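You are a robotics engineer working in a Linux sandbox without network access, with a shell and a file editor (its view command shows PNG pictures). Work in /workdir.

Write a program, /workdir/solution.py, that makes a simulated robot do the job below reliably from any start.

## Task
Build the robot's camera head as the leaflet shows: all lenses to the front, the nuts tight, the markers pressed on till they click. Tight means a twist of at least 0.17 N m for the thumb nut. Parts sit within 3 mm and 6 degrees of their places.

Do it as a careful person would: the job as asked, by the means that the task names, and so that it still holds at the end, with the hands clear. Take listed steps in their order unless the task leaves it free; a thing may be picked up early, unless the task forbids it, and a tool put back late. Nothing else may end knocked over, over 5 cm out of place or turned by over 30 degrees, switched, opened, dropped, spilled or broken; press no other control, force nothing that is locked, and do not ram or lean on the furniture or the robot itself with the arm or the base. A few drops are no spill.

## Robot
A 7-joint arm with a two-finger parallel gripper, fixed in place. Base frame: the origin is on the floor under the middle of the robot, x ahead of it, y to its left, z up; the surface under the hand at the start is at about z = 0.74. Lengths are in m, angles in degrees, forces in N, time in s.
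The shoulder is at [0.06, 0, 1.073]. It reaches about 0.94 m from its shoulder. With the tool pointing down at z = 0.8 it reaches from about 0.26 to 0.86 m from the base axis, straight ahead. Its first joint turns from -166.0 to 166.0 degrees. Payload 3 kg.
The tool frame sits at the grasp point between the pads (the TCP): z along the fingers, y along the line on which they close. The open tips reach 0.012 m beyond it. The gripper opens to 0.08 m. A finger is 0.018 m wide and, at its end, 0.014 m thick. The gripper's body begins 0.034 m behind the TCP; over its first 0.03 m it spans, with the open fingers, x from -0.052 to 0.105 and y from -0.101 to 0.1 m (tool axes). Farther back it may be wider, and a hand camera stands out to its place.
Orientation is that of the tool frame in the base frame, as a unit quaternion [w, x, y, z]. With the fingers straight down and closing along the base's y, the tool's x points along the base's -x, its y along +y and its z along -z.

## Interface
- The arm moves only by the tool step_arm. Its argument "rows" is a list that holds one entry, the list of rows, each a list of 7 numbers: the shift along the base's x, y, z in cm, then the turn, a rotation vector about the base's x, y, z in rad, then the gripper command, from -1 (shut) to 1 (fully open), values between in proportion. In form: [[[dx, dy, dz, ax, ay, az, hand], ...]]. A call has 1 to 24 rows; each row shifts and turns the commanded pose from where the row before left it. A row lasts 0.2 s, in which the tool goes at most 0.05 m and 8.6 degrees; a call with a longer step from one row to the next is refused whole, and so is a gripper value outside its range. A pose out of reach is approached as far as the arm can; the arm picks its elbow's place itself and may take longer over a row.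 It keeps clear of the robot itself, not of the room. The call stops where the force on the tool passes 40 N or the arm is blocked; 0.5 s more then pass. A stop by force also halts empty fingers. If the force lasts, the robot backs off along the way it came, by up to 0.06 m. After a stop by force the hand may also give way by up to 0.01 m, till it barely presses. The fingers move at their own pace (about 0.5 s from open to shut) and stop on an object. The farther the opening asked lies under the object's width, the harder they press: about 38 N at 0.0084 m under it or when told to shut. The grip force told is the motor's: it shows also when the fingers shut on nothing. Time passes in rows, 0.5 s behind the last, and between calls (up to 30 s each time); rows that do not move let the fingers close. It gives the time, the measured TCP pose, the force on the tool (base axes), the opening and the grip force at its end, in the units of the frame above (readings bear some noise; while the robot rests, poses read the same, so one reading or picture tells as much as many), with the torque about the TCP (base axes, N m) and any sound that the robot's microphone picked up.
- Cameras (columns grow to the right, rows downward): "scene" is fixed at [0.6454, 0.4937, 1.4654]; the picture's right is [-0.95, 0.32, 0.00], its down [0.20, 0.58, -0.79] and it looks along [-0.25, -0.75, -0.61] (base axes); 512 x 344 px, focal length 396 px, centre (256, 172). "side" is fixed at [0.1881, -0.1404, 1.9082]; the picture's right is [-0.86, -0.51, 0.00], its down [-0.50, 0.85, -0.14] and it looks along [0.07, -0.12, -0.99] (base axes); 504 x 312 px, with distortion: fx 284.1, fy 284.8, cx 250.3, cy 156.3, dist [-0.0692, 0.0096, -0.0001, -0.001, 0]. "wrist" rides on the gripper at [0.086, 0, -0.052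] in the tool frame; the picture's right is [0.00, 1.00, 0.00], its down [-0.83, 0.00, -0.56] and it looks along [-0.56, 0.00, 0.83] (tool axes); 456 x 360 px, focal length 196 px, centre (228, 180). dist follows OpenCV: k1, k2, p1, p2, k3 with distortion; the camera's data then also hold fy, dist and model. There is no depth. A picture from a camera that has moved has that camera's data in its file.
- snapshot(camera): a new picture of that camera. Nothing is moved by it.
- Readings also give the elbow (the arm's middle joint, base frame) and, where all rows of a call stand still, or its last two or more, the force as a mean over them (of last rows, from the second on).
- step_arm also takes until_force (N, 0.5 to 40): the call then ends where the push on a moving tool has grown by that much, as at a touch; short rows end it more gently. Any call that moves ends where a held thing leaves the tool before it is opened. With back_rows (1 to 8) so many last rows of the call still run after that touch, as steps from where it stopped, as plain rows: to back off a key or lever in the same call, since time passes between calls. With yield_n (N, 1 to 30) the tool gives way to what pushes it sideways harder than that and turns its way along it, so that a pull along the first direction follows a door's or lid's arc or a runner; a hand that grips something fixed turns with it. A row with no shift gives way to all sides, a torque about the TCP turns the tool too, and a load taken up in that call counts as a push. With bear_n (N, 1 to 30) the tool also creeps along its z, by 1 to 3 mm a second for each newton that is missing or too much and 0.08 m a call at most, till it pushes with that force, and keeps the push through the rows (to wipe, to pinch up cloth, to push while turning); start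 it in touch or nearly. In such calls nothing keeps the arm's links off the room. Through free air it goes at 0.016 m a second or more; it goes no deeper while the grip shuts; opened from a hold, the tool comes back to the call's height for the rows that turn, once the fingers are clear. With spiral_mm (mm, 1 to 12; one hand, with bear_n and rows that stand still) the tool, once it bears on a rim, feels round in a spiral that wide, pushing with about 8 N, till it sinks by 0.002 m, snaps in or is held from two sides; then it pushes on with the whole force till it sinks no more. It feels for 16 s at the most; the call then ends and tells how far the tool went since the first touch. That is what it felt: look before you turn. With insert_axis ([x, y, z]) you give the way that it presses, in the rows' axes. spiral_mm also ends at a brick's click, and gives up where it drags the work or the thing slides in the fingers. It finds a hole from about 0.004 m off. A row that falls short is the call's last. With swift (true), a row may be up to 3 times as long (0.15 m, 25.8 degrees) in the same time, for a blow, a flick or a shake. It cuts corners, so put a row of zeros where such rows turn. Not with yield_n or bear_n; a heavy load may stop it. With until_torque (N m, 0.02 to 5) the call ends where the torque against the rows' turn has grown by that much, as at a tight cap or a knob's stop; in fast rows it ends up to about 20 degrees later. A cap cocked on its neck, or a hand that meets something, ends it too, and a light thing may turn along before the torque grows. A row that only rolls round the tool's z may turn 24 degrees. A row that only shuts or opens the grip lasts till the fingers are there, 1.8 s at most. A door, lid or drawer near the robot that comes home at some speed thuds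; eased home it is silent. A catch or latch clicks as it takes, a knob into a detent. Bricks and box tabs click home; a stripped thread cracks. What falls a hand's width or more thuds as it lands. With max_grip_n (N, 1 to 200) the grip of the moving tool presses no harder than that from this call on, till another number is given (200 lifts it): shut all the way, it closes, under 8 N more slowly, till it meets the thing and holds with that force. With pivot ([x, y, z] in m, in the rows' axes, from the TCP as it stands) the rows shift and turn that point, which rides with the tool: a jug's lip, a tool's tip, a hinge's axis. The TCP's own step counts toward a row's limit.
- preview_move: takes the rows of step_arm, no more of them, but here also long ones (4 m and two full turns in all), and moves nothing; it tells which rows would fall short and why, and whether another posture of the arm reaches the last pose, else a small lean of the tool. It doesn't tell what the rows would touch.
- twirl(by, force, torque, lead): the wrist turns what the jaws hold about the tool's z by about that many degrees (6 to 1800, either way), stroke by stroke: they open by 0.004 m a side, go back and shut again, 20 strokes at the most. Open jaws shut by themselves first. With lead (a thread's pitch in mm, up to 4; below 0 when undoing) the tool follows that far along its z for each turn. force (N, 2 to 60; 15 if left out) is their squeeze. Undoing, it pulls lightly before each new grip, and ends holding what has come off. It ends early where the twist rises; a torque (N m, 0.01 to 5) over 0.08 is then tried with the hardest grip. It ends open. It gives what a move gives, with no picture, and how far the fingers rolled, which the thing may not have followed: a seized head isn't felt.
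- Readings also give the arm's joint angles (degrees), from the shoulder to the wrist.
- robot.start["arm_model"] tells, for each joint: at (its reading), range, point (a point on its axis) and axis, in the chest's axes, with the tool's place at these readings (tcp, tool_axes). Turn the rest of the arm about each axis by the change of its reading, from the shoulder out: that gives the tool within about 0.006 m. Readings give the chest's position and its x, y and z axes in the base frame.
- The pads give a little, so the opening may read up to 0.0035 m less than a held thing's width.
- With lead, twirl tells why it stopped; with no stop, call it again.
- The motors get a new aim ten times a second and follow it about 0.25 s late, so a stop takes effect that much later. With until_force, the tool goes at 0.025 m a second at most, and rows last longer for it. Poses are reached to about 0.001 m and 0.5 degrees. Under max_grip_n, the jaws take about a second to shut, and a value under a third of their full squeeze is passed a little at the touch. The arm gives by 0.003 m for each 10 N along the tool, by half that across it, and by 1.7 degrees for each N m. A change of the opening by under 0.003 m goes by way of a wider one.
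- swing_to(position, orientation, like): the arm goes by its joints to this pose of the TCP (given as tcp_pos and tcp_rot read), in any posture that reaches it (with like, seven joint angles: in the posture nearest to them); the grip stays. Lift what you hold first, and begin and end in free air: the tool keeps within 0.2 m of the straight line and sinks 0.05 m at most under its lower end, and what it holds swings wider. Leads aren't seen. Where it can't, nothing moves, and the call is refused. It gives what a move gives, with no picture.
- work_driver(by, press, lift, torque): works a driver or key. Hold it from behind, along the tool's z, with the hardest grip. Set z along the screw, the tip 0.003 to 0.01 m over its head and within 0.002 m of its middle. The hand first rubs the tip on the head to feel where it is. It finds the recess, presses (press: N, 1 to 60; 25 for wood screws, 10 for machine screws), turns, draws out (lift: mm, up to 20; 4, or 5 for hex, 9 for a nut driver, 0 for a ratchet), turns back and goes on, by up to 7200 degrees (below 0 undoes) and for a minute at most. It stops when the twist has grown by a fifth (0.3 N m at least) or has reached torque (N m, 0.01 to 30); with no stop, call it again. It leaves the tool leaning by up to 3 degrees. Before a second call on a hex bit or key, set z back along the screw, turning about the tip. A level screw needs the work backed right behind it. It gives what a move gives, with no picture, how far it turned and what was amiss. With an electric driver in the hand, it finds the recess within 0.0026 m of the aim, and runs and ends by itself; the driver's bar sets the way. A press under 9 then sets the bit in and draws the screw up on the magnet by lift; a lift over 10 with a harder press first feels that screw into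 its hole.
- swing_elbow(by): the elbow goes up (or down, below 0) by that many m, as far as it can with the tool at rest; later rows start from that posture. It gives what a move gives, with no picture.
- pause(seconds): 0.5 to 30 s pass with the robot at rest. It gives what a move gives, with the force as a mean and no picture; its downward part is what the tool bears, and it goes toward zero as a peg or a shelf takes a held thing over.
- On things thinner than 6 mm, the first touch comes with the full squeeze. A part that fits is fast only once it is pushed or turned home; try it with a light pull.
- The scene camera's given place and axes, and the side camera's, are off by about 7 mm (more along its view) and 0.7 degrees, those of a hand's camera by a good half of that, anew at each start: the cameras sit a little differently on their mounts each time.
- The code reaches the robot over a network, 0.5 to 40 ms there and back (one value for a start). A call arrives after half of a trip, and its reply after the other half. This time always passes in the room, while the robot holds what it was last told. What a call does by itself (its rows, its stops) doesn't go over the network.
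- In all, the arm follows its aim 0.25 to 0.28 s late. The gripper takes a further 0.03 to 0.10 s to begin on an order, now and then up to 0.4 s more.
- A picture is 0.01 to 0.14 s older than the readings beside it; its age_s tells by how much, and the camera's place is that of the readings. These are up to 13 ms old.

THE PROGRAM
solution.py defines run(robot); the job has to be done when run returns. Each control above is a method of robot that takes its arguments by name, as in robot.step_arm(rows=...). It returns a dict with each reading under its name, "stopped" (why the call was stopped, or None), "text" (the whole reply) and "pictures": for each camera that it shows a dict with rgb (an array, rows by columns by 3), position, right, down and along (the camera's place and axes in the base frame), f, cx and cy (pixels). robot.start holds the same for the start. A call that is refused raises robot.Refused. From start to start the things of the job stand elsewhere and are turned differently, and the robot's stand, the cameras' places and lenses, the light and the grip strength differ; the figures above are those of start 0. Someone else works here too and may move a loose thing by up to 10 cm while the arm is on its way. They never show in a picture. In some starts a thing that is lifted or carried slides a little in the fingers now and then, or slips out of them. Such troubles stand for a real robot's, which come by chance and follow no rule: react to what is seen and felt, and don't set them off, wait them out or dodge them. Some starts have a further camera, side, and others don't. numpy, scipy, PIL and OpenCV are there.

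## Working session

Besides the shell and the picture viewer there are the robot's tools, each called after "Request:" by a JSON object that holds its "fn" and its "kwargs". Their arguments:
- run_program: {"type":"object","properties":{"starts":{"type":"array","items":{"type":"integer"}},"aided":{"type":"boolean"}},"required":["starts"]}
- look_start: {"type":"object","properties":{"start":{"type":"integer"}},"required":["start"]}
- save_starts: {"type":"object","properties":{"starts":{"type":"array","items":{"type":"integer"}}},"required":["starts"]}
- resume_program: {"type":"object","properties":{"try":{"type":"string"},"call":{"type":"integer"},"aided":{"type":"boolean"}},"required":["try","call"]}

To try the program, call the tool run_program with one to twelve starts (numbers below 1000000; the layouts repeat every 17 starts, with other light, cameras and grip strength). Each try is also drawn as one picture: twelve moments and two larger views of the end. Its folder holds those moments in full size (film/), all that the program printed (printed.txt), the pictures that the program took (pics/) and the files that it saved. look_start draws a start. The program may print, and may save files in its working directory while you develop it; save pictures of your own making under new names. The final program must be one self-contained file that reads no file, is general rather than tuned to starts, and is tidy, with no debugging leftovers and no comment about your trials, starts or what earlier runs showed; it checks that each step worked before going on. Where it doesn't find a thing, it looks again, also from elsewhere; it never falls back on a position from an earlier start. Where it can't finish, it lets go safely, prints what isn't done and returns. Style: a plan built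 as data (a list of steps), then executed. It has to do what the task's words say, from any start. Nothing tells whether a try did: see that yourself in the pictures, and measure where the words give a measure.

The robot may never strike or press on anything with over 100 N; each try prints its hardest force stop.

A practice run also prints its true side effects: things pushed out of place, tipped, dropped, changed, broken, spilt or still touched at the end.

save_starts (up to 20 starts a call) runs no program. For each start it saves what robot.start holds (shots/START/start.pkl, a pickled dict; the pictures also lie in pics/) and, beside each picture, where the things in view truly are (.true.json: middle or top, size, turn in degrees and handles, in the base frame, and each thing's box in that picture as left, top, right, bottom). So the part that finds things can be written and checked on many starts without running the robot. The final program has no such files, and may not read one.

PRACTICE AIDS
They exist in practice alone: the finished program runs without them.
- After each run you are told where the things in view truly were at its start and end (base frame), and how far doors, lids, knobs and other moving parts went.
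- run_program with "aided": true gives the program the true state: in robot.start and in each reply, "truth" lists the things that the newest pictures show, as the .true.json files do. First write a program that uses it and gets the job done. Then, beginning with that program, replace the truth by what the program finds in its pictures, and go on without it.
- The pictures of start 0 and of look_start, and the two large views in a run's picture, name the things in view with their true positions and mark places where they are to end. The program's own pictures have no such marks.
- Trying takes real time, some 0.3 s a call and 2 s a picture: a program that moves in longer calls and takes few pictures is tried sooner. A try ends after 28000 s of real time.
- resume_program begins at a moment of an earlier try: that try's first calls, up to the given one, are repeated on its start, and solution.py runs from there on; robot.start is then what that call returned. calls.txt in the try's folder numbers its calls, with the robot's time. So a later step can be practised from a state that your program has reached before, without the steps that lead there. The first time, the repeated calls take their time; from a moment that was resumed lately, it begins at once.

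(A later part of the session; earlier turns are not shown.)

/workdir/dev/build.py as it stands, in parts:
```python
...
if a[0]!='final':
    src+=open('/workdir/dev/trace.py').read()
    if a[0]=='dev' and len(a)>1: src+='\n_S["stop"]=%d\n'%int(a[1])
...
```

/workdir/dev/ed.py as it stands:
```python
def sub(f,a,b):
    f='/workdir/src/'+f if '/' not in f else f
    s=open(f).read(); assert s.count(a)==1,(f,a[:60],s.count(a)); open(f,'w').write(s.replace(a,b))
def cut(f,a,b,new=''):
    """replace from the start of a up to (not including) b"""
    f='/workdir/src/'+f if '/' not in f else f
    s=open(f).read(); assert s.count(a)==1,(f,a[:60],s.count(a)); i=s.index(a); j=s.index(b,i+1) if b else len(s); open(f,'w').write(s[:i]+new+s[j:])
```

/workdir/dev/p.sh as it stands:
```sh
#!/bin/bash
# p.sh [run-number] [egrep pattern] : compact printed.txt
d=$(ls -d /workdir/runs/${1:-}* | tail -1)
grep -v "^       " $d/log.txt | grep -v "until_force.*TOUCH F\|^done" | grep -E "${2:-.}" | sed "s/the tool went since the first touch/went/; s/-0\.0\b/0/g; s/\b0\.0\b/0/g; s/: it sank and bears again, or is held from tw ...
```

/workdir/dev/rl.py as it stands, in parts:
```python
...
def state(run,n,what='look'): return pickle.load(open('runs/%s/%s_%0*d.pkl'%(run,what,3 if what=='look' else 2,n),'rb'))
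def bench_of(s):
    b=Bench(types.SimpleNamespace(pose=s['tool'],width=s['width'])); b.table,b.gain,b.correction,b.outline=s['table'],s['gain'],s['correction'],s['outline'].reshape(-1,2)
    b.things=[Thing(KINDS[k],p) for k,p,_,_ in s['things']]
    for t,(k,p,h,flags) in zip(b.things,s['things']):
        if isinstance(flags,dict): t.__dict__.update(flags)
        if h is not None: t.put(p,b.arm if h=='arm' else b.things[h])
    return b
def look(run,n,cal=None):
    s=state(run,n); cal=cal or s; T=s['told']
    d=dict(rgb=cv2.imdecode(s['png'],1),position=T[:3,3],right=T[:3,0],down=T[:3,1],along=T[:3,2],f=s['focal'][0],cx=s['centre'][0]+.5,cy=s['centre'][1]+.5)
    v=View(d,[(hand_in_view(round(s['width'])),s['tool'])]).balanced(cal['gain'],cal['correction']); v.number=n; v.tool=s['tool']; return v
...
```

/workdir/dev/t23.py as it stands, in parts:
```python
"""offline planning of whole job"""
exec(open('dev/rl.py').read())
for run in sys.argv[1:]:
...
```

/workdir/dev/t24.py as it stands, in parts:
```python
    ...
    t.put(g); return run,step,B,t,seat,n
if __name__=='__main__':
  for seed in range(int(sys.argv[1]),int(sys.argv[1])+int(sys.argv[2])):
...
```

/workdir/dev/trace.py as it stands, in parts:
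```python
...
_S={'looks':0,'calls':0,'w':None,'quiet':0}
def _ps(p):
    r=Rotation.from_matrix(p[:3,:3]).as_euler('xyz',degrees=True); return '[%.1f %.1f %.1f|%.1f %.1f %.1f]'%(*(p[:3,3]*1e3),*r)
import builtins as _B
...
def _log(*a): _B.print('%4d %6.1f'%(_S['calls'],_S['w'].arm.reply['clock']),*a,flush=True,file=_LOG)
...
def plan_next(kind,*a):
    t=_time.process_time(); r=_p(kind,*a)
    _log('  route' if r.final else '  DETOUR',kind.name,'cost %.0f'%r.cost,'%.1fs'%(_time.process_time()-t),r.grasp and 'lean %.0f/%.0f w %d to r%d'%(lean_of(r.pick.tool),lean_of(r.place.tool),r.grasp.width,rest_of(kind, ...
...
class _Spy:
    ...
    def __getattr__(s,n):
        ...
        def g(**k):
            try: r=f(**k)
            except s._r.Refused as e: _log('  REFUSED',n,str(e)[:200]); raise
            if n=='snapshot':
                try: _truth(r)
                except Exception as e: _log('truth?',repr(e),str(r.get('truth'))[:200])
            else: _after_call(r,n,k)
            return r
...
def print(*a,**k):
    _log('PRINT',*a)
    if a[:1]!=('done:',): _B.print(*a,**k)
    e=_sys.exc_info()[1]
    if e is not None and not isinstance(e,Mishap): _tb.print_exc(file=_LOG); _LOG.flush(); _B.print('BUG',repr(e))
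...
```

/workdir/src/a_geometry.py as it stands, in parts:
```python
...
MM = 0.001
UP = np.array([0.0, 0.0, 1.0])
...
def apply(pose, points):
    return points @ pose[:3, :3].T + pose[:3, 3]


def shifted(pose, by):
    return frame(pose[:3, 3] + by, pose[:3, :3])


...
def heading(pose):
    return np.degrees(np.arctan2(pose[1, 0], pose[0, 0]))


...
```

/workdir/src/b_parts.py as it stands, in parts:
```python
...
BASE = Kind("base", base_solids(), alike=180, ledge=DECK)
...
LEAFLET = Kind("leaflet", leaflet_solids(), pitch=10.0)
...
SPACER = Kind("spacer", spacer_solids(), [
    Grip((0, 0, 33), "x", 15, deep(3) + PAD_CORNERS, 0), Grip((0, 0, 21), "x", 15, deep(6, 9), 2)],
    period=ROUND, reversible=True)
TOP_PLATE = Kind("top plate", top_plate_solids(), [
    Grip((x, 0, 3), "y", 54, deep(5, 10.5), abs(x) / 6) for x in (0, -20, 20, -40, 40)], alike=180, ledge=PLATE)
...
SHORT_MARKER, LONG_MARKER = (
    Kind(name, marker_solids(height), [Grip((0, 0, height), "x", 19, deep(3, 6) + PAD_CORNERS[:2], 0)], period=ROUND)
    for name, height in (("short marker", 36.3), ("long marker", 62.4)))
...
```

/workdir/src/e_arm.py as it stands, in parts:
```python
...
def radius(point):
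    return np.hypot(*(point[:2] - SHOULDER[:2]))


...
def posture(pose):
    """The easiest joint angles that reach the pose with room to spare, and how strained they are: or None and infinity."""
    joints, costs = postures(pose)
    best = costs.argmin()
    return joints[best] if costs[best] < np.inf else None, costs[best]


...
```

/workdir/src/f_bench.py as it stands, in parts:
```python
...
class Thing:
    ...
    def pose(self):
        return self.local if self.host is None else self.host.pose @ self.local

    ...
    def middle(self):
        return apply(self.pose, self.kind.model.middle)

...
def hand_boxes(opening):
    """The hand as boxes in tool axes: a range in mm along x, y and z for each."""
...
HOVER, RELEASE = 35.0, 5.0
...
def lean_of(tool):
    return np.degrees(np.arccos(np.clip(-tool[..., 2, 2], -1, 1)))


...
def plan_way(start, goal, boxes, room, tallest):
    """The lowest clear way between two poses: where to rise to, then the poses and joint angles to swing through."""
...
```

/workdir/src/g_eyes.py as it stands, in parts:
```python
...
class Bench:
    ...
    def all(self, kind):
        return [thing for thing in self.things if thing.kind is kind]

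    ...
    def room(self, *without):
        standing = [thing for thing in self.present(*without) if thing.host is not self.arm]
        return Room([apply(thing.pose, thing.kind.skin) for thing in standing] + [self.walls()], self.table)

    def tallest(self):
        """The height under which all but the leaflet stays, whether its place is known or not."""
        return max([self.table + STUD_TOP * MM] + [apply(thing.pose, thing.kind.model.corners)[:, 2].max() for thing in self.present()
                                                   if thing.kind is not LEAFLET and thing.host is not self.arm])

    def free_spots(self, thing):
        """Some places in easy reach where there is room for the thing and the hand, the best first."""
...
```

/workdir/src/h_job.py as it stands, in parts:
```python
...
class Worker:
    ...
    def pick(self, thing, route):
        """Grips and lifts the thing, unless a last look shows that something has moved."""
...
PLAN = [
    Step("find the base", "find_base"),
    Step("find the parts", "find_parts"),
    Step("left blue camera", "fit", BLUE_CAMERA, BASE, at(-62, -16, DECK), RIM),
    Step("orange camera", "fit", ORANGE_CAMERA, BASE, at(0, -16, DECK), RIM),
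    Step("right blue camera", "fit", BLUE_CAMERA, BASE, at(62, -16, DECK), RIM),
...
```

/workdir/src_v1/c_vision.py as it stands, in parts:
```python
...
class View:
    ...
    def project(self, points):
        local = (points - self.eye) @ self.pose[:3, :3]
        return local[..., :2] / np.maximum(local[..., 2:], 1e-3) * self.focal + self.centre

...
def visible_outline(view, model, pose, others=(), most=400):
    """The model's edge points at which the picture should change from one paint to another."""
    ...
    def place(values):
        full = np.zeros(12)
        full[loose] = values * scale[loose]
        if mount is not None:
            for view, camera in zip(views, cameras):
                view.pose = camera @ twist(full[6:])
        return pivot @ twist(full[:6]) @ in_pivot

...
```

View /workdir/runs/023_start1/film.png

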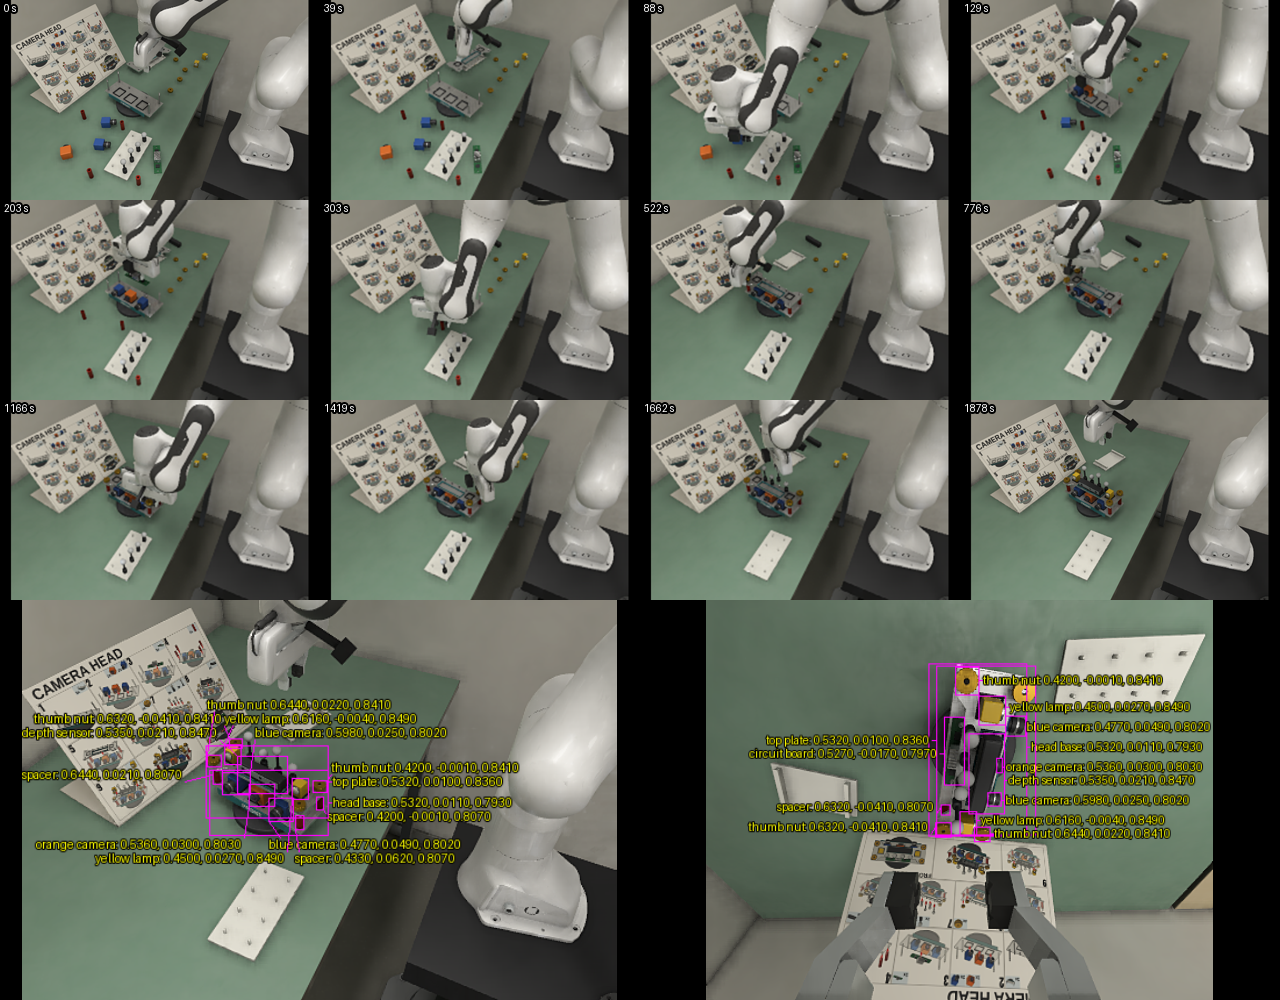

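```bash
cd /workdir; cat > dev/sh.py <<'E'
import sys
exec(open('dev/rl.py').read())
def show(run,ns,s=1.4,cols=3,nxt=0,draw=True):
    ims=[]
    for n in ns:
        v=look(run,n); im=cv2.resize(v.rgb.clip(0,255).astype('u1')[...,::-1],None,fx=s,fy=s,interpolation=cv2.INTER_CUBIC)
        try: b=bench_of(state(run,n+nxt))
        except Exception: b=bench_of(state(run,n))
        for t in b.things if draw else []:
            if t.kind is LEAFLET or t.lost: continue
            o=visible_outline(v,t.kind.model,t.pose,[(x.kind.model,x.pose) for x in b.things if x is not t and not x.lost],most=120)
            for q in v.project(apply(t.pose,o.points)): cv2.circle(im,tuple(np.round((q+.5)*s*8-4).astype(int)),5,(0,255,255),-1,shift=3)
        cv2.putText(im,str(n),(5,22),0,.8,(0,0,255),2); ims.append(im)
    ims+=[ims[0]*0]*(-len(ims)%cols); cv2.imwrite('v/a.png',np.vstack([np.hstack(ims[i:i+cols]) for i in range(0,len(ims),cols)]))
if __name__=='__main__':
    a=sys.argv[2:]; o=dict(x.split('=') for x in a if '=' in x); ns=[int(x) for x in a if '=' not in x]
    show(sys.argv[1],ns,s=float(o.get('s',1.2)),cols=int(o.get('cols',min(3,len(ns)))),nxt=int(o.get('nxt',0)),draw=int(o.get('draw',1)))
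E
python dev/sh.py 023_start4 56 57 58; grep -n "CALL" runs/023_start4/log.txt | awk '$2>215' | head -5 | cut -c1-330
```

```text
156: 220  430.3   CALL step_arm {'until_force': 8} | stopped in row 1: TOUCH F [-0.5, -0.6, -0.4] T [-0.01, 0.0, -0.01] z 769.8 w 29.1
164: 238  487.6   CALL step_arm {'until_force': 8} | stopped in row 1: TOUCH F [-0.4, 0.0, 1.0] T [0.0, -0.03, -0.04] z 768.9 w 39.5
172: 256  546.7   CALL step_arm {'until_force': 8} | stopped in row 1: TOUCH F [0.0, -0.5, 1.9] T [-0.05, 0.01, 0.02] z 769.5 w 29.0
180: 273  600.9   CALL step_arm {'until_force': 8} | stopped in row 1: TOUCH F [-0.5, 0.1, 0.2] T [0.01, 0.01, 0.02] z 769.9 w 28.9
188: 291  657.3   CALL step_arm {'until_force': 8} | stopped in row 1: TOUCH F [-0.7, -0.4, 1.4] T [-0.05, -0.01, -0.01] z 769.2 w 28.9
```

View /workdir/v/a.png

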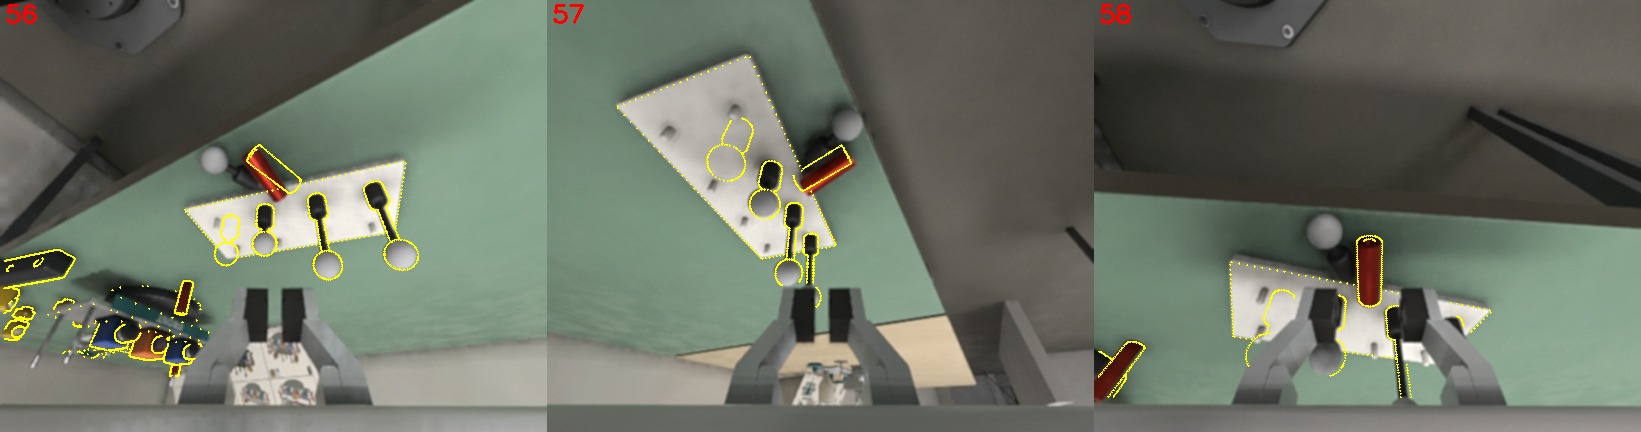

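```bash
cd /workdir; for s in 1 4 6 9 13 14 15 16 12 5; do echo "== $s"; dev/p.sh 023_start$s/ "left the tool|HOLD CH|TRUTH|DETOUR|MISHAP|NOTICE" 150 2>/dev/null | head -0; grep -E "left the tool|HOLD CH|TRUTH|DETOUR|NOTICE" runs/023_start$s/log.txt | sed 's/  */ /g; s/F \[.*z / z /; s/stopped: the held thing left the tool/LEFT/; s/CALL //' | cut -c1-120 | head -42; done
```

```text
== 1
 403 1629.7 HOLD CHANGED [88] 2.0s [0.4 -0.9 67.8|-176.3 -0.6 90.2]
== 4
 199 363.4 swing_to {} | heard: thud LEFT  z 913.8 w 0.0
 201 370.6 TRUTH spacer [0.327, 0.326, 0.752] yaw -73.0 tilt 102 off 236
 214 391.8 DETOUR spacer cost 72 73.0s lean 1/10 w 15 to r1
 231 447.0 DETOUR spacer cost 71 63.5s lean 12/0 w 15 to r1
 250 508.0 DETOUR spacer cost 74 70.8s lean 10/0 w 15 to r1
 267 562.8 DETOUR spacer cost 71 61.5s lean 1/10 w 15 to r1
 285 619.4 DETOUR spacer cost 73 62.9s lean 1/10 w 15 to r1
== 6
 141 228.7 HOLD CHANGED [38] 0.4s [-0.4 -0.3 44.4|178.8 0.2 89.9]
 208 342.9 HOLD CHANGED [55] 2.1s [16.7 0.1 17.9|-179.8 -21.2 0.0]
 391 1456.5 HOLD CHANGED [88] 1.6s [1.3 -0.4 64.7|179.0 -0.4 90.0]
 419 1508.5 DETOUR depth sensor cost 42 57.4s lean 0/0 w 24 to r0
 426 1552.7 TRUTH depth sensor [0.474, 0.256, 0.753] yaw -74.0 tilt 0 off 20
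 429 1554.2 step_arm {} | heard: thud stopped in row 10: the held thing left the tool  z 945.6 w 0.1
 432 1564.0 TRUTH depth sensor [0.473, 0.245, 0.752] yaw -50.0 tilt 90 off 13
 461 1637.1 DETOUR depth sensor cost 53 1.5s lean 30/60 w 27 to r5
 477 1676.6 TRUTH depth sensor [0.768, 0.087, 0.752] yaw 5.0 tilt 90 off 131
 502 1736.1 DETOUR depth sensor cost 49 0.6s lean 30/60 w 27 to r5
 521 1782.8 TRUTH depth sensor [0.654, 0.138, 0.795] yaw -32.0 tilt 90 off 1
 526 1789.7 DETOUR depth sensor cost 28 0.2s lean 40/38 w 24 to r0
 626 2016.6 HOLD CHANGED [140] 0.1s [-3.3 -1.8 29.0|-179.7 -5.3 -0.6]
 650 2053.7 HOLD CHANGED [146] 0.1s [1.1 -1.6 32.0|-179.9 -0.7 0.2]
== 9
 61 118.2 TRUTH orange camera [-0.209, 0.459, 0.757] yaw -15.0 tilt 0 off 70
 91 170.4 DETOUR blue camera cost 27 9.9s lean 0/0 w 56 to r0
 373 1509.2 TRUTH spacer [-0.018, 0.575, 0.807] yaw -5.0 tilt 0 off 6
 373 1509.2 TRUTH spacer [-0.017, 0.51, 0.807] yaw 150.0 tilt 0 off 7
 373 1509.2 TRUTH thumb nut [-0.019, 0.575, 0.841] yaw -27.0 tilt 0 off 6
 437 1816.5 HOLD CHANGED [94] 1.9s [5.0 0.8 68.5|-172.1 0.1 90.0]
== 13
 88 144.4 step_arm {} | stopped in row 4: the held thing left the tool  z 800.2 w 0.0
 114 190.4 step_arm {} | stopped in row 3: the held thing left the tool  z 813.9 w 0.1
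 118 199.9 TRUTH blue camera [0.313, 0.689, 0.756] yaw -169.0 tilt 0 off 40
 150 265.5 DETOUR circuit board cost 35 5.2s lean 19/18 w 32 to r0
 163 294.5 HOLD CHANGED [46] 0.4s [4.5 0.6 27.5|-161.6 3.8 88.7]
 403 1417.6 swing_to {} | heard: thud LEFT  z 888.1 w 0.0
 405 1425.0 TRUTH thumb nut [0.432, 0.264, 0.747] yaw -24.0 tilt 0 off 156
 507 1876.9 HOLD CHANGED [114] 1.6s [0.1 0.0 69.9|-174.0 -0.1 89.7]
 553 1962.6 DETOUR long marker cost 44 10.8s lean 38/50 w 19 to r0
 636 2159.9 HOLD CHANGED [144] 0.1s [0.5 -1.7 24.8|-179.7 -1.7 1.2]
 683 2263.7 HOLD CHANGED [154] 0.0s [-0.7 1.8 25.0|-179.7 0.5 179.0]
 688 2275.4 HOLD CHANGED [155] 0.0s [-2.7 1.8 26.5|-179.5 2.4 179.3]
 708 2321.9 HOLD CHANGED [159] 0.1s [1.2 -1.5 24.6|179.9 0.1 0.2]
== 14
 253 633.8 TRUTH thumb nut [0.618, 0.214, 0.747] yaw 8.0 tilt 0 off 76
 440 1810.6 HOLD CHANGED [97] 0.4s [3.7 0.4 33.4|171.7 0.6 89.9]
 484 1907.2 DETOUR short marker cost 51 24.2s lean 26/60 w 19 to r0
 497 1962.2 HOLD CHANGED [113] 0.0s [-31.7 1.6 28.8|116.2 1.4 87.6]
 564 2084.2 DETOUR depth sensor cost 34 48.4s lean 0/0 w 24 to r0
 623 2237.8 HOLD CHANGED [140] 0.1s [-2.4 -1.5 30.3|-180.0 -4.2 -0.2]
== 15
 154 256.7 swing_to {} | heard: thud LEFT  z 904.2 w 0.0
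 156 265.0 TRUTH spacer [0.425, 0.271, 0.761] yaw 3.0 tilt 0 off 165
 204 355.1 TRUTH orange camera [0.504, -0.05, 0.808] yaw 76.0 tilt 103 off 28
 205 355.1 HOLD CHANGED [56] 0.3s [17.7 0.0 32.6|-161.3 -0.6 89.6]
 211 374.4 TRUTH spacer [0.555, 0.202, 0.747] yaw -68.0 tilt 90 off 15
 271 462.6 DETOUR spacer cost 64 40.9s lean 0/0 w 15 to r1
 290 525.2 TRUTH spacer [0.533, 0.283, 0.747] yaw -29.0 tilt 90 off 2
 295 532.9 DETOUR spacer cost 43 23.3s lean 20/58 w 15 to r0
 384 738.3 DETOUR orange camera cost 50 3.3s lean 2/10 w 42 to r5
 394 754.1 swing_to {} | heard: thud LEFT  z 891.4 w 0.0
 396 761.2 TRUTH orange camera [0.606, 0.156, 0.757] yaw -69.0 tilt 180 off 79
 412 790.2 DETOUR orange camera cost 51 9.1s lean 0/0 w 36 to r2
 431 836.2 TRUTH orange camera [0.383, 0.412, 0.757] yaw -67.0 tilt 180 off 1
 440 850.9 DETOUR orange camera cost 40 0.4s lean 20/58 w 36 to r1
 461 899.9 TRUTH orange camera [0.38, 0.41, 0.761] yaw -84.0 tilt 90 off 5
 474 922.0 DETOUR orange camera cost 29 0.1s lean 30/54 w 36 to r0
 705 2669.3 TRUTH thumb nut [0.52, -0.193, 0.841] yaw 55.0 tilt 0 off 7
 779 3279.0 HOLD CHANGED [182] 1.1s [1.9 0.1 67.3|-175.6 -0.0 89.8]
 787 3305.1 HOLD CHANGED [184] 1.6s [7.0 -1.9 64.7|-170.4 -1.9 89.7]
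 827 3381.3 step_arm {} | stopped in row 8: the held thing left the tool  z 893.4 w 0.1
 832 3393.7 TRUTH depth sensor [0.264, -0.46, 0.752] yaw -109.0 tilt 90 off 44
 857 3449.3 DETOUR depth sensor cost 52 1.7s lean 20/70 w 27 to r4
 870 3485.0 TRUTH depth sensor [0.358, 0.426, 0.826] yaw 94.0 tilt 91 off 1
 881 3526.5 TRUTH depth sensor [0.358, 0.424, 0.795] yaw 11.0 tilt 90 off 2
 890 3541.2 DETOUR depth sensor cost 42 1.6s lean 0/66 w 24 to r0
 904 3579.9 TRUTH depth sensor [0.353, 0.425, 0.803] yaw 10.0 tilt 23 off 0
 931 3644.1 TRUTH depth sensor [0.641, 0.208, 0.753] yaw -88.0 tilt 180 off 158
 952 3694.5 DETOUR depth sensor cost 49 2.5s lean 30/60 w 24 to r4
 985 3798.9 DETOUR depth sensor cost 33 0.5s lean 30/42 w 24 to r0
1027 3918.2 HOLD CHANGED [235] 0.1s [-6.8 -0.1 32.0|179.7 -11.5 0.0]
1077 4014.3 HOLD CHANGED [246] 0.1s [3.8 -1.6 24.1|179.7 7.6 -0.2]
== 16
 97 140.3 step_arm {} | stopped in row 3: the held thing left the tool  z 822.7 w 0.4
 108 162.2 TRUTH orange camera [0.689, 0.373, 0.757] yaw -70.0 tilt 0 off 56
 298 477.9 TRUTH top plate [0.679, 0.029, 0.803] yaw -92.0 tilt 25 off 80
 299 477.9 HOLD CHANGED [87] 1.2s [-0.4 -0.7 15.9|179.7 1.1 -179.8]
 300 477.9 step_arm {'until_force': 8} | stopped in row 1: the held thing left the tool  z 882.9 w 0.0
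 302 483.3 TRUTH top plate [0.684, 0.029, 0.758] yaw -91.0 tilt 13 off 33
== 12
 223 346.6 HOLD CHANGED [60] 0.0s [-0.6 0.6 20.9|179.4 0.0 90.0]
 446 2511.8 HOLD CHANGED [93] 1.6s [-2.7 -0.4 68.2|179.0 0.0 90.2]
 484 2586.4 step_arm {} | stopped in row 7: the held thing left the tool  z 884.0 w 0.1
 489 2598.1 TRUTH depth sensor [0.375, 0.193, 0.752] yaw -14.0 tilt 90 off 4
 506 2632.9 DETOUR depth sensor cost 49 1.3s lean 30/60 w 27 to r5
 518 2667.5 TRUTH depth sensor [0.576, 0.062, 0.826] yaw 97.0 tilt 88 off 3
 526 2682.3 TRUTH depth sensor [0.577, 0.058, 0.795] yaw -83.0 tilt 90 off 5
 536 2700.2 DETOUR depth sensor cost 31 1.6s lean 30/54 w 24 to r0
 555 2743.8 DETOUR depth sensor cost 31 1.7s lean 30/54 w 24 to r0
 638 2926.8 DETOUR lamp cost 20 16.6s lean 0/0 w 22 to r0
 728 3256.9 DETOUR depth sensor cost inf 38.0s None
== 5
 457 1636.0 HOLD CHANGED [102] 0.0s [-2.1 -1.5 26.1|179.9 -1.3 1.2]
 493 1717.8 DETOUR lamp cost 18 18.7s lean 0/0 w 22 to r0
 524 1794.7 HOLD CHANGED [116] 0.1s [3.0 -1.7 24.4|-179.9 4.7 1.1]
 526 1795.7 HOLD CHANGED [117] 0.1s [4.0 -1.7 23.8|-179.8 10.7 0.9]
 536 1817.2 HOLD CHANGED [119] 0.1s [5.8 -1.6 22.9|-179.8 14.8 1.0]
 563 1911.4 TRUTH yellow lamp [0.553, 0.138, 0.755] yaw 17.0 tilt 0 off 8
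```

```bash
cd /workdir; dev/p.sh 023_start15 . 200 | awk '$1>=140 && $1<=216' | grep -v "match" | head -50;  grep -n "CALL" runs/023_start15/log.txt | awk '$2>190 && $2<215' | cut -c1-400
```

```text
 140 237.0 lower short -0.58 F [-0.8, 0.3, 2.5] off [-0.7 1.0 -0.6|-0.1 -0.2 0.1]
 143 239.7 PRINT done: front left spacer
 143 239.7 STEP 7 back left spacer
 143 239.7 route spacer cost 4 0.0s lean 0/0 w 15 to r0
 152 254.9 picked spacer w 14.4 local [0.3 0 34.8|180.0 0 90.1] bias [0 0.1 0|0.3 0.1 0]
 154 256.7 CALL swing_to {} | heard: thud stopped: the held thing left the tool F [1.3, -6.2, 0.3] T [0.48, 0.11, -0.01] z 904.2 w 0
 154 258.8 MISHAP the fingers have shut on nothing
 154 258.8 PRINT setback at back left spacer: the fingers have shut on nothing
 156 265.0 TRUTH spacer [0.425, 0.271, 0.761] yaw 3.0 tilt 0 off 165
 161 271.4 FIND spacer [42, 43, 44] 0.16 0.7s ['q 0.03 e -69 r0 [524.7 26.4 786.4|0 0 0]', 'q 0.01 e -94 r0 [506.8 5.0 786.4|0 0 0]', 'q 0.00 e -101 r1 [557.9 25.1 793.7|90.0 0 -94.3]']
 167 284.4 FIND spacer [45, 46, 47] 0.3 0.4s ['q 0.79 e 41 r0 [425.5 270.6 740.4|0 0 0]', 'q 0.79 e 41 r0 [425.5 270.6 740.4|0 0 0]', 'q 0.54 e 22 r1 [424.7 306.1 747.7|90.0 0 1.6]']
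 170 290.1 ways spacer [48] 0.2s q 0.97 e 95 r0 [425.7 271.6 739.9|0.4 0.6 90.0] d [0.2 1.0 -0.5|0.4 0.6 90.0] | next [(-40, 1), (-56, 1)]
 174 296.9 ways spacer [48, 49] 0.3s q 0.90 e 174 r0 [425.4 271.1 740.8|0.2 0.1 -180.0] d [-0.5 0.3 0.8|-0.4 0.5 90.0] | next [(-133, 1), (-136, 1)]
 174 296.9 STEP 7 back left spacer
 174 296.9 route spacer cost 2 0.0s lean 0/0 w 15 to r0
 183 313.5 picked spacer w 13.8 local [-0.8 -0.1 35.2|179.7 -0.1 89.7] bias [0.1 -0.2 0|-0.3 -0.2 0]
 186 317.2 hold [52] 0.0s [-0.8 -0.1 35.2|179.7 -0.1 89.7]
 189 325.9 lower short 0.06 F [-0.5, 0.2, 0.1] off [-0.6 -0.3 0.1|-0.3 0.1 0.2]
 192 328.6 PRINT done: back left spacer
 192 328.6 STEP 8 front right spacer
 192 328.6 route spacer cost 9 0.3s lean 12/12 w 15 to r0
 201 344.2 picked spacer w 14.3 local [-7.3 0.4 35.0|168.0 -0.1 89.8] bias [-0.1 0.1 0.4|-0.8 0.6 0]
 202 346.0 REFUSED swing_to it found no way there; nothing moved
 202 346.0 MISHAP the arm could not swing there
 202 346.0 PRINT setback at front right spacer: the arm could not swing there
 204 355.1 TRUTH orange camera [0.504, -0.05, 0.808] yaw 76.0 tilt 103 off 28
 205 355.1 HOLD CHANGED [56] 0.3s [17.7 0 32.6|-161.3 -0.6 89.6]
 206 359.6 lower short -1.46 F [-0.2, -0.1, 1.1] off [-0.7 -0.9 -1.2|0 0.1 0.2]
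 208 362.2 STEP 8 front right spacer
 208 362.2 route spacer cost 2 0.0s lean 0/0 w 15 to r0
 211 374.4 TRUTH spacer [0.555, 0.202, 0.747] yaw -68.0 tilt 90 off 15
 212 374.4 FIND spacer [57] 0.14 0.0s ['q 0.05 e -56 r0 [545.0 189.8 740.4|0 0 0]', 'q 0.03 e -53 r0 [567.9 209.5 740.4|0 0 0]']
 212 374.4 MISHAP the spacer is not where it was
 212 374.4 PRINT setback at front right spacer: the spacer is not where it was
148: 206  355.1   CALL step_arm {'until_force': 3} | stopped in row 17: TOUCH F [-0.2, -0.1, 1.1] T [0.01, -0.03, 0.02] z 770.9 w 13.6
```

```bash
cd /workdir; dev/p.sh 023_start9 . 330 | awk '$1>=436' | head -30; echo; dev/p.sh 023_start16 . 220 | awk '$1<40 || $1>=285' | head -40; tail -12 runs/023_start16/log.txt | cut -c1-200
```

```text
 437 1816.5 HOLD CHANGED [94] 1.9s [5.0 0.8 68.5|-172.1 0.1 90.0]
 439 1819.2 hold [95] 1.9s [5.0 0.8 68.5|-172.1 0.1 90.0]
 439 1819.2 match top plate [95] q 0.66 e 124 d [-0.4 0 0|0 0 0]
 441 1824.2 lower short 7.52 F [-0.2, -0.1, 0.3] off [0.9 0.5 7.5|0 0 -0.1]
 442 1824.2 CALL step_arm {'bear_n': 5, 'spiral_mm': 3} | went: [-0.0008, 0.0034, -0.0098] heard: snap stopped in row 8 SANK F [-0.7, 0.1, 0.7] T [0.05, -0.15, 0] z 900.5 w 16.5
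 445 1833.0 match top plate [96] q 0.68 e 128 d [0.2 0.2 0|0 0 0.1]
 445 1833.0 match long marker [96] q 0.62 e 61 d [0.2 0 0|0 0 0]
 445 1833.0 PRINT done: left long marker
 445 1833.0 STEP 23 right long marker
 445 1833.0 route long marker cost 5 0.0s lean 0/0 w 19 to r0
 447 1838.3 REFUSED swing_to it found no way there; nothing moved
 447 1838.3 MISHAP the arm could not swing there
 447 1838.3 PRINT setback at right long marker: the arm could not swing there
 447 1838.3 STEP 23 right long marker
 447 1838.3 route long marker cost 5 0.0s lean 0/0 w 19 to r0
 448 1841.7 REFUSED swing_to it found no way there; nothing moved
 448 1841.7 MISHAP the arm could not swing there
 448 1841.7 PRINT setback at right long marker: the arm could not swing there
 448 1841.7 STEP 23 right long marker
 448 1841.7 route long marker cost 5 0.0s lean 0/0 w 19 to r0
 448 1841.7 REFUSED swing_to it found no way there; nothing moved
 448 1841.7 MISHAP the arm could not swing there
 448 1841.7 PRINT setback at right long marker: the arm could not swing there
 448 1841.7 STEP 23 right long marker
 448 1841.7 route long marker cost 5 0.0s lean 0/0 w 19 to r0
 448 1841.7 REFUSED swing_to it found no way there; nothing moved
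 448 1841.7 MISHAP the arm could not swing there
 448 1841.7 PRINT setback at right long marker: the arm could not swing there
 448 1841.7 STEP 23 right long marker
 448 1841.7 route long marker cost 5 0.1s lean 0/0 w 19 to r0

 0 0 STEP 0 find the base
 22 17.1 stock missing [] 3.1s
 22 17.1 MISHAP there is no clear way
 22 17.1 PRINT setback at find the base: there is no clear way
 22 17.1 STEP 0 find the base
 286 455.5 match base [83] q 0.68 e 79 d [0.1 0.5 0|0 0 0.6]
 286 455.5 match base [81, 82, 83] q 0.73 e 329 d [-0.2 -0.9 0|0 0 -0.5]
 286 455.5 ways blue camera [81, 82, 83] 0.1s q 0.79 e 233 r0 [569.7 93.4 786.3|0.5 -2.1 -92.7] d [1.2 1.1 -0.1|0.5 -2.1 -1.0] | next []
 286 455.5 ways blue camera [81, 82, 83] 0.2s q 0.78 e 222 r0 [564.8 -28.9 786.5|0.8 1.9 -91.7] d [-0.4 -0.1 0.1|0.8 1.9 0.1] | next []
 286 455.5 ways orange camera [81, 82, 83] 0.4s q 0.69 e 219 r0 [567.8 32.7 786.3|0.8 0.3 -92.4] d [-0.1 1.0 -0.1|0.8 0.3 -0.6] | next [(114, 0), (73, 0)]
 286 455.5 ways circuit board [81, 82, 83] 0.2s q 0.63 e 431 r0 [611.1 31.6 786.1|-0.5 0.2 88.0] d [0.3 -0.3 -0.3|-0.5 0.2 -0.2] | next []
 286 455.5 ways spacer [81, 82, 83] 0.1s q 0.93 e 166 r0 [611.3 -76.7 786.6|0 0.1 133.2] d [0.1 0.1 0.2|0 0.1 0] | next []
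 286 455.5 ways spacer [81, 82, 83] 0.1s q 0.89 e 165 r0 [618.0 139.6 786.3|-0.1 0.1 148.2] d [0.3 -0.3 -0.1|-0.1 0.1 0] | next []
 286 455.5 ways spacer [81, 82, 83] 0.1s q 0.85 e 120 r0 [553.9 141.3 786.5|0 0.2 148.2] d [0.4 0 0.1|0 0.2 0] | next []
 286 455.5 ways spacer [81, 82, 83] 0.1s q 0.88 e 114 r0 [547.0 -74.9 786.8|-0.1 -0.1 133.2] d [0.2 0.5 0.4|-0.1 -0.1 0] | next []
 286 455.5 PRINT done: check the lower deck
 286 455.5 STEP 11 top plate
 288 462.6 match top plate [84] q 0.79 e 259 d [0 0 0|0 0 0]
 288 462.6 ways top plate [84] 0.1s q 0.79 e 260 r0 [563.6 -299.9 760.4|0 0 -112.6] d [0 0 0|0 0 0] | next [(92, 0)]
 288 462.6 route top plate cost 5 0.3s lean 0/0 w 54 to r0
 291 469.1 match top plate [85] q 0.72 e 233 d [-0.2 -0.4 0|0 0 0]
 295 473.2 match top plate [86] q 0.62 e 163 d [0 0.1 0|0 0 0]
 295 473.2 match top plate [86] q 0.65 e 184 d [0.1 0 0.2|0.1 -0.3 0]
 296 474.7 picked top plate w 53.5 local [0 -0.2 13.5|179.9 0.2 180.0] bias [-0.1 0 -0.2|-0.1 0.3 0]
 298 477.9 TRUTH top plate [0.679, 0.029, 0.803] yaw -92.0 tilt 25 off 80
 299 477.9 HOLD CHANGED [87] 1.2s [-0.4 -0.7 15.9|179.7 1.1 -179.8]
 300 477.9 CALL step_arm {'until_force': 8} | stopped in row 1: the held thing left the tool F [0.3, -1.3, -0.3] T [0.01, 0, -0.01] z 882.9 w 0
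 300 479.8 MISHAP the fingers have shut on nothing
 300 479.8 PRINT setback at top plate: the fingers have shut on nothing
 302 483.3 TRUTH top plate [0.684, 0.029, 0.758] yaw -91.0 tilt 13 off 33
 307 489.7 PRINT setback at top plate: max() iterable argument is empty
Traceback (most recent call last):
 File "solution.py", line 1972, in run
 worker.recover()
 ~~~~~~~~~~~~~~^^
 File "solution.py", line 1925, in recover
 self.seek(thing)
 ~~~~~~~~~^^^^^^^
 File "solution.py", line 1673, in seek
 for sighting in bench.find(thing, views, middle, half)[:4]:
           ~^^^^^^^^^^^^^
  File "solution.py", line 1469, in find
    return self.sightings(thing.kind, floors, views, thing, thing.tumbled)
           ~~~~~~~~~~~~~~^^^^^^^^^^^^^^^^^^^^^^^^^^^^^^^^^^^^^^^^^^^^^^^^^
  File "solution.py", line 1452, in sightings
    poses = (self.grounded(kind, spot @ rest) for _, spot in search(model, evidence, turns, 24))
                                                             ~~~~~~^^^^^^^^^^^^^^^^^^^^^^^^^^^^
  File "solution.py", line 671, in search
    family, _, levels, places = max(body, key=lambda group: group[1])
                                ~~~^^^^^^^^^^^^^^^^^^^^^^^^^^^^^^^^^^
ValueError: max() iterable argument is empty
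 332  552.6 PRINT NOT DONE: top plate, front left thumb nut, tighten the front left thumb nut, back left thumb nut, tighten the back left thumb nut, front right thumb nut, tighten the front right thum
```

```bash
cd /workdir; ls runs/023_start15 | grep -v "look_\|step_"; sed -n 196,210p runs/023_start15/calls.txt | cut -c1-420; sed -n 444,452p runs/023_start9/calls.txt | cut -c1-420; dev/p.sh 023_start16 . 220 | head -12
```

```text
calls.txt
film
film.png
log.txt
pics
printed.txt
solution.py
196 339.1 s snapshot
197 340.2 s step_arm
198 341.8 s step_arm
199 342.7 s step_arm
200 342.7 s snapshot
201 344.2 s step_arm
202 346.0 s step_arm
203 350.8 s swing_to
204 355.1 s step_arm
205 355.2 s snapshot
206 359.6 s step_arm
207 360.5 s step_arm
208 362.2 s step_arm
209 367.4 s step_arm
210 371.3 s swing_to
444 1833.0 s step_arm
445 1833.1 s snapshot
446 1835.7 s swing_to
447 1838.3 s swing_to
448 1841.7 s swing_to
449 1845.3 s swing_to
 0 0 STEP 0 find the base
 22 17.1 stock missing [] 3.1s
 22 17.1 MISHAP there is no clear way
 22 17.1 PRINT setback at find the base: there is no clear way
 22 17.1 STEP 0 find the base
 46 42.8 stock missing [] 2.6s
 61 68.7 calibrate True table 739.93 corr [0.9 1.7 -3.2|-0.1 0.1 0.1]
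 67 82.3 calibrate True table 740.40 corr [1.0 2.0 -3.7|-0.1 0.1 0.1]
 67 82.3 PRINT done: find the base
 67 82.3 STEP 1 find the parts
 67 82.3 stock missing [] 11.8s
 67 82.3 PRINT done: find the parts
```

```bash
cd /workdir; python - <<'E'
exec(open('dev/ed.py').read())
sub('dev/trace.py',"""            try: r=f(**k)
            except s._r.Refused as e: _log('  REFUSED',n,str(e)[:200]); raise
""","""            j0,t0=_S['w'].arm.joints,_S['w'].arm.reply['clock']
            try: r=f(**k)
            except s._r.Refused as e: _log('  REFUSED',n,str(e)[:200],j0.round().tolist(),np.round(k.get('like',0)).tolist()); raise
            if n!='snapshot':
                _pk.dump((_S['calls']+1,n,k,{a:b for a,b in r.items() if a not in('pictures','truth')}),_CALLS); _CALLS.flush()
            if n=='swing_to' and np.abs(np.array(r['joint angles'])-k['like']).max()>8 and not r['stopped']: _log('  ODD SWING',j0.round().tolist(),np.round(k['like']).tolist(),np.round(r['joint angles']).tolist())
""")
sub('dev/trace.py',"_TR=[]\n","_TR=[]\n_CALLS=open('calls.pkl','wb')\n")
sub('dev/trace.py',"def _ps(p):\n","import warnings as _W; _W.filterwarnings('ignore',message='Gimbal')\ndef _ps(p):\n")
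E
cat > dev/t25.py <<'E'
exec(open('dev/rl.py').read())
np.set_printoptions(precision=1,suppress=True,linewidth=150)
def way(b,start,goal,boxes):
    w=plan_way(start,goal,boxes,b.room(),b.tallest()+16*MM)
    print('start',start[:3,3]*1e3,posture(start)); print('top',w[0][:3,3]*1e3,posture(w[0]))
    for p,j in w[1]: print('  ',p[:3,3]*1e3,'r %.2f'%radius(p[:3,3]),j)
    return w
s=state('023_start9',23,'step'); b=bench_of(s); host,=b.all(TOP_PLATE)
t=[t for t in b.all(LONG_MARKER) if not t.seated][0]; st=PLAN[23]
r=plan_next(t.kind,t.pose,host.pose@st.seat,b.room(t),b.free_spots(t))
way(b,s['tool'],shifted(r.pick.tool,HOVER*MM*UP),hand_boxes(33))
print()
s=state('023_start15',8,'step'); b=bench_of(s); host,=b.all(BASE); st=PLAN[8]
t=min([t for t in b.all(SPACER) if not t.seated],key=lambda t:np.linalg.norm(t.middle[:2]-[.282,-.144]))
r=plan_next(t.kind,t.pose,host.pose@st.seat,b.room(t),b.free_spots(t))
b.things.remove(t)
start=shifted(r.pick.tool,HOVER*MM*UP); goal=shifted(r.place.tool,(st.entry+24)*MM*UP)
bx=np.vstack([hand_boxes(15),[[(-8,8),(-8,8),(-8,36)]]])
w=way(b,start,goal,bx)
s2=state('023_start15',56); print(s2['tool'][:3,3],heading(s2['tool']),lean_of(s2['tool']))
way(b,shifted(w[0],25*MM*UP),s2['tool'],bx)
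E
python dev/t25.py
```

```text
start [-407.9  -92.5 1139.4] (array([-146.5,  -25.5,  -20. ,  138.2,  -14. ,   49.1,  -39.1]), np.float64(0.6852612564375082))
top [-407.9  -92.5 1139.4] (array([-146.5,  -25.5,  -20. ,  138.2,  -14. ,   49.1,  -39.1]), np.float64(0.6852612564375081))
   [-144.4  422.5  942.8] r 0.47 [-154.6  -51.3  -86.3  137.1  -59.3   64.9   -8.2]

start [288.5 189.8 817.4] (array([143.1,  10.5, -89. , 170.3,  48.2,  14.1, -38.3]), np.float64(7.907051475710013))
top [288.5 189.8 897.4] (array([ -4.9, -36.8,  58. , 170.9,  49.1,  42.3, -38.3]), np.float64(7.618334373434612))
   [ 468.  -176.3  911.4] r 0.44 [-23.4  -1.6  -0.  147.7   0.   33.9 -54.6]
[0.5 0.2 0.8] 22.256827515413466 11.819182452796152
start [288.5 189.8 922.4] (array([ 83.4, -43.7, -55.1, 170. , -47.8,  50. ,  27.7]), np.float64(7.774552248141865))
top [288.5 189.8 922.4] (array([ 83.4, -43.7, -55.1, 170. , -47.8,  50. ,  27.7]), np.float64(7.774552248141865))
   [433.4 181.6 962.8] r 0.42 [ 52.4 -17.7 -27.3 155.8 -23.9  34.1 -76.3]
   [542.4 194.9 898.3] r 0.52 [  21.4    8.4    0.5  141.5   -0.    18.3 -180.3]
```

```bash
cd /workdir; for s in 1 6 12 13 14 15 5; do echo "== $s"; dev/p.sh 023_start$s/ . 150 2>/dev/null | head -0; grep -E "STEP 24|picked depth|route depth|left the tool|shut on nothing" runs/023_start$s/log.txt | grep -v PRINT | sed 's/  */ /g; s/F \[.*z / z /; s/stopped: the held thing left the tool/LEFT/; s/CALL //' | awk '/STEP 24/{f=1} f&&!/STEP/' | cut -c1-150 | head -14; done; grep -h "picked depth" runs/021_*/log.txt | cut -c1-150
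```

```text
== 1
 431 1682.8 route depth sensor cost 20 5.3s lean 12/22 w 24 to r0
 440 1704.2 picked depth sensor w 23.4 local [5.9 -0.0 28.8|-179.9 -11.9 -179.8] bias [-0.1 -0.1 -0.2|-0.1 0.4 -0.1]
== 6
 428 1554.2 picked depth sensor w 23.5 local [-38.7 -0.2 30.0|180.0 0.0 0.3] bias [-1.5 0.3 -1.7|-0.1 0.1 -0.2]
 429 1554.2 step_arm {} | heard: thud stopped in row 10: the held thing left the tool  z 945.6 w 0.1
 429 1557.0 MISHAP the fingers have shut on nothing
 471 1662.1 picked depth sensor w 26.9 local [-35.6 -13.5 28.7|-89.7 29.9 0.3] bias [-3.6 0.1 -0.2|-0.7 -0.1 -1.2]
 474 1670.1 MISHAP the fingers have shut on nothing
 511 1754.5 picked depth sensor w 27.1 local [-0.6 -13.7 7.2|-90.0 29.9 0.7] bias [-0.2 0.9 -0.2|-0.6 -0.3 -1.6]
 535 1806.2 picked depth sensor w 23.6 local [20.5 -0.6 20.3|178.8 -50.1 -179.8] bias [0.8 -0.2 0.0|-0.7 -0.3 0.1]
 554 1865.4 route depth sensor cost 20 1.8s lean 12/22 w 24 to r0
 563 1884.8 picked depth sensor w 23.3 local [-6.2 0.2 29.4|179.8 -12.1 -0.1] bias [0.0 0.1 -0.2|0.3 -0.3 -0.0]
 564 1887.8 MISHAP the fingers have shut on nothing
 588 1939.2 route depth sensor cost 20 1.8s lean 12/22 w 24 to r0
 597 1959.2 picked depth sensor w 23.6 local [-6.9 -0.2 29.2|-179.8 -12.2 -0.1] bias [-0.0 0.1 -0.6|0.1 -0.2 -0.1]
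== 12
 474 2564.8 route depth sensor cost 21 6.2s lean 12/22 w 24 to r0
 483 2586.4 picked depth sensor w 23.9 local [-7.0 0.3 29.4|-180.0 -12.0 0.1] bias [-0.2 0.1 -0.8|-0.0 -0.0 -0.1]
 484 2586.4 step_arm {} | stopped in row 7: the held thing left the tool  z 884.0 w 0.1
 484 2588.4 MISHAP the fingers have shut on nothing
 515 2650.6 picked depth sensor w 26.8 local [-34.2 15.6 27.8|88.9 30.0 -2.2] bias [-1.4 0.6 0.0|0.2 -0.0 -0.2]
 564 2758.9 picked depth sensor w 24.1 local [-4.6 -2.9 44.9|170.9 59.7 179.8] bias [-0.6 -0.0 0.5|0.2 -0.4 0.0]
 588 2821.5 route depth sensor cost 22 2.4s lean 12/22 w 24 to r0
 598 2843.2 picked depth sensor w 23.8 local [-6.8 0.3 29.4|-179.9 -12.0 -0.1] bias [-0.2 -0.0 -0.7|-0.1 -0.1 -0.0]
 688 3043.2 route depth sensor cost inf 167.2s None
 696 3091.9 route depth sensor cost inf 154.6s None
 707 3148.7 route depth sensor cost inf 155.3s None
 720 3207.8 route depth sensor cost inf 156.6s None
== 13
 598 2078.8 route depth sensor cost 20 4.8s lean 12/22 w 24 to r0
 607 2098.7 picked depth sensor w 23.4 local [-7.6 0.3 29.5|179.9 -11.7 0.1] bias [0.0 -0.0 -0.1|-0.1 -0.4 -0.0]
 734 2374.4 route depth sensor cost inf 161.9s None
 741 2423.8 route depth sensor cost inf 178.8s None
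 748 2472.8 route depth sensor cost inf 173.4s None
 755 2522.4 route depth sensor cost inf 157.6s None
 763 2569.7 route depth sensor cost inf 141.3s None
 770 2615.5 route depth sensor cost inf 140.9s None
== 14
 574 2132.3 picked depth sensor w 23.7 local [37.2 -0.1 30.0|-180.0 -0.0 -0.2] bias [0.0 0.0 -0.1|0.1 -0.3 0.0]
 585 2161.2 route depth sensor cost 20 1.9s lean 12/22 w 24 to r0
 594 2179.2 picked depth sensor w 23.5 local [-7.0 -0.3 29.5|-179.9 -11.7 0.2] bias [0.1 0.0 0.1|-0.1 -0.7 -0.0]
== 15
 817 3360.8 route depth sensor cost 23 5.0s lean 12/22 w 24 to r0
 826 3381.3 picked depth sensor w 23.8 local [-7.5 -0.1 28.3|-179.8 -12.0 -0.2] bias [0.0 -0.1 0.1|-0.2 -0.2 0.0]
 827 3381.3 step_arm {} | stopped in row 8: the held thing left the tool  z 893.4 w 0.1
 827 3383.4 MISHAP the fingers have shut on nothing
 866 3468.7 picked depth sensor w 27.0 local [35.2 -13.3 20.5|-89.6 -20.0 -1.0] bias [-0.1 0.2 -0.0|0.4 0.0 0.3]
 900 3562.1 picked depth sensor w 23.6 local [-22.9 0.7 36.0|-84.0 90.0 -84.3] bias [-0.6 -0.1 -0.8|-0.3 0.6 0.2]
 916 3612.6 route depth sensor cost 23 2.3s lean 12/22 w 24 to r0
 925 3630.7 picked depth sensor w 23.3 local [-8.3 0.2 29.7|180.0 -12.0 0.0] bias [-0.2 0.1 0.0|0.2 0.8 0.0]
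 928 3637.1 MISHAP the fingers have shut on nothing
 961 3714.6 picked depth sensor w 23.7 local [39.5 0.2 14.1|0.1 -30.2 0.1] bias [0.6 0.0 0.6|-0.2 -0.3 0.0]
 994 3817.1 picked depth sensor w 23.9 local [2.8 -0.1 52.4|178.9 -59.8 -179.0] bias [0.1 0.0 0.1|-0.0 -0.1 0.1]
1013 3884.1 route depth sensor cost 23 2.7s lean 12/22 w 24 to r0
1022 3907.5 picked depth sensor w 23.5 local [-7.0 0.6 29.1|179.8 -12.4 -0.1] bias [-0.1 -0.0 -0.2|-0.0 -0.0 -0.0]
== 5
 419 1549.9 route depth sensor cost 21 4.9s lean 12/22 w 24 to r0
 428 1570.4 picked depth sensor w 23.4 local [-8.0 -0.3 28.2|-179.5 -11.8 -0.5] bias [0.4 0.0 0.7|0.1 -1.0 -0.0]
 375 1168.7   picked depth sensor cost 23 lean 12 w 23.3 local [41.5 0.3 22.1|179.6 12.0 0.2] hold [0.1 -0.1 -0.7|0.1 -0.8 0.2]
 393 1310.4   picked depth sensor cost 21 lean 12 w 23.4 local [27.5 -0.3 35.6|179.6 12.0 179.4] hold [0.0 0.0 -0.2|0.1 -0.4 0.0]
 383 1244.3   picked depth sensor cost 20 lean 12 w 23.3 local [-7.8 -0.2 29.8|180.0 -12.2 -0.0] hold [-0.0 0.1 -0.3|0.0 -0.2 -0.1]
 378 1263.2   picked depth sensor cost 17 lean 12 w 23.1 local [-7.2 0.2 29.0|179.8 -11.9 0.1] hold [-0.1 0.1 -0.6|0.0 0.1 -0.0]
 386 1246.5   picked depth sensor cost 19 lean 12 w 23.3 local [-7.5 0.4 27.7|179.9 -11.9 0.2] hold [-0.1 -0.0 -0.2|-0.0 0.2 -0.0]
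 379 1275.6   picked depth sensor cost 17 lean 12 w 23.5 local [-5.6 -0.6 29.4|-179.9 -12.2 0.2] hold [0.4 0.0 0.7|0.0 -0.7 -0.0]
 385 1257.5   picked depth sensor cost 17 lean 12 w 23.4 local [5.1 0.2 29.2|-179.9 -12.1 179.9] hold [-0.0 0.1 -0.3|0.2 0.4 0.1]
 377 1274.9   picked depth sensor cost 21 lean 12 w 23.5 local [-7.4 0.1 28.5|-180.0 -12.6 -0.0] hold [-0.1 0.0 -0.4|0.0 -0.2 -0.1]
```

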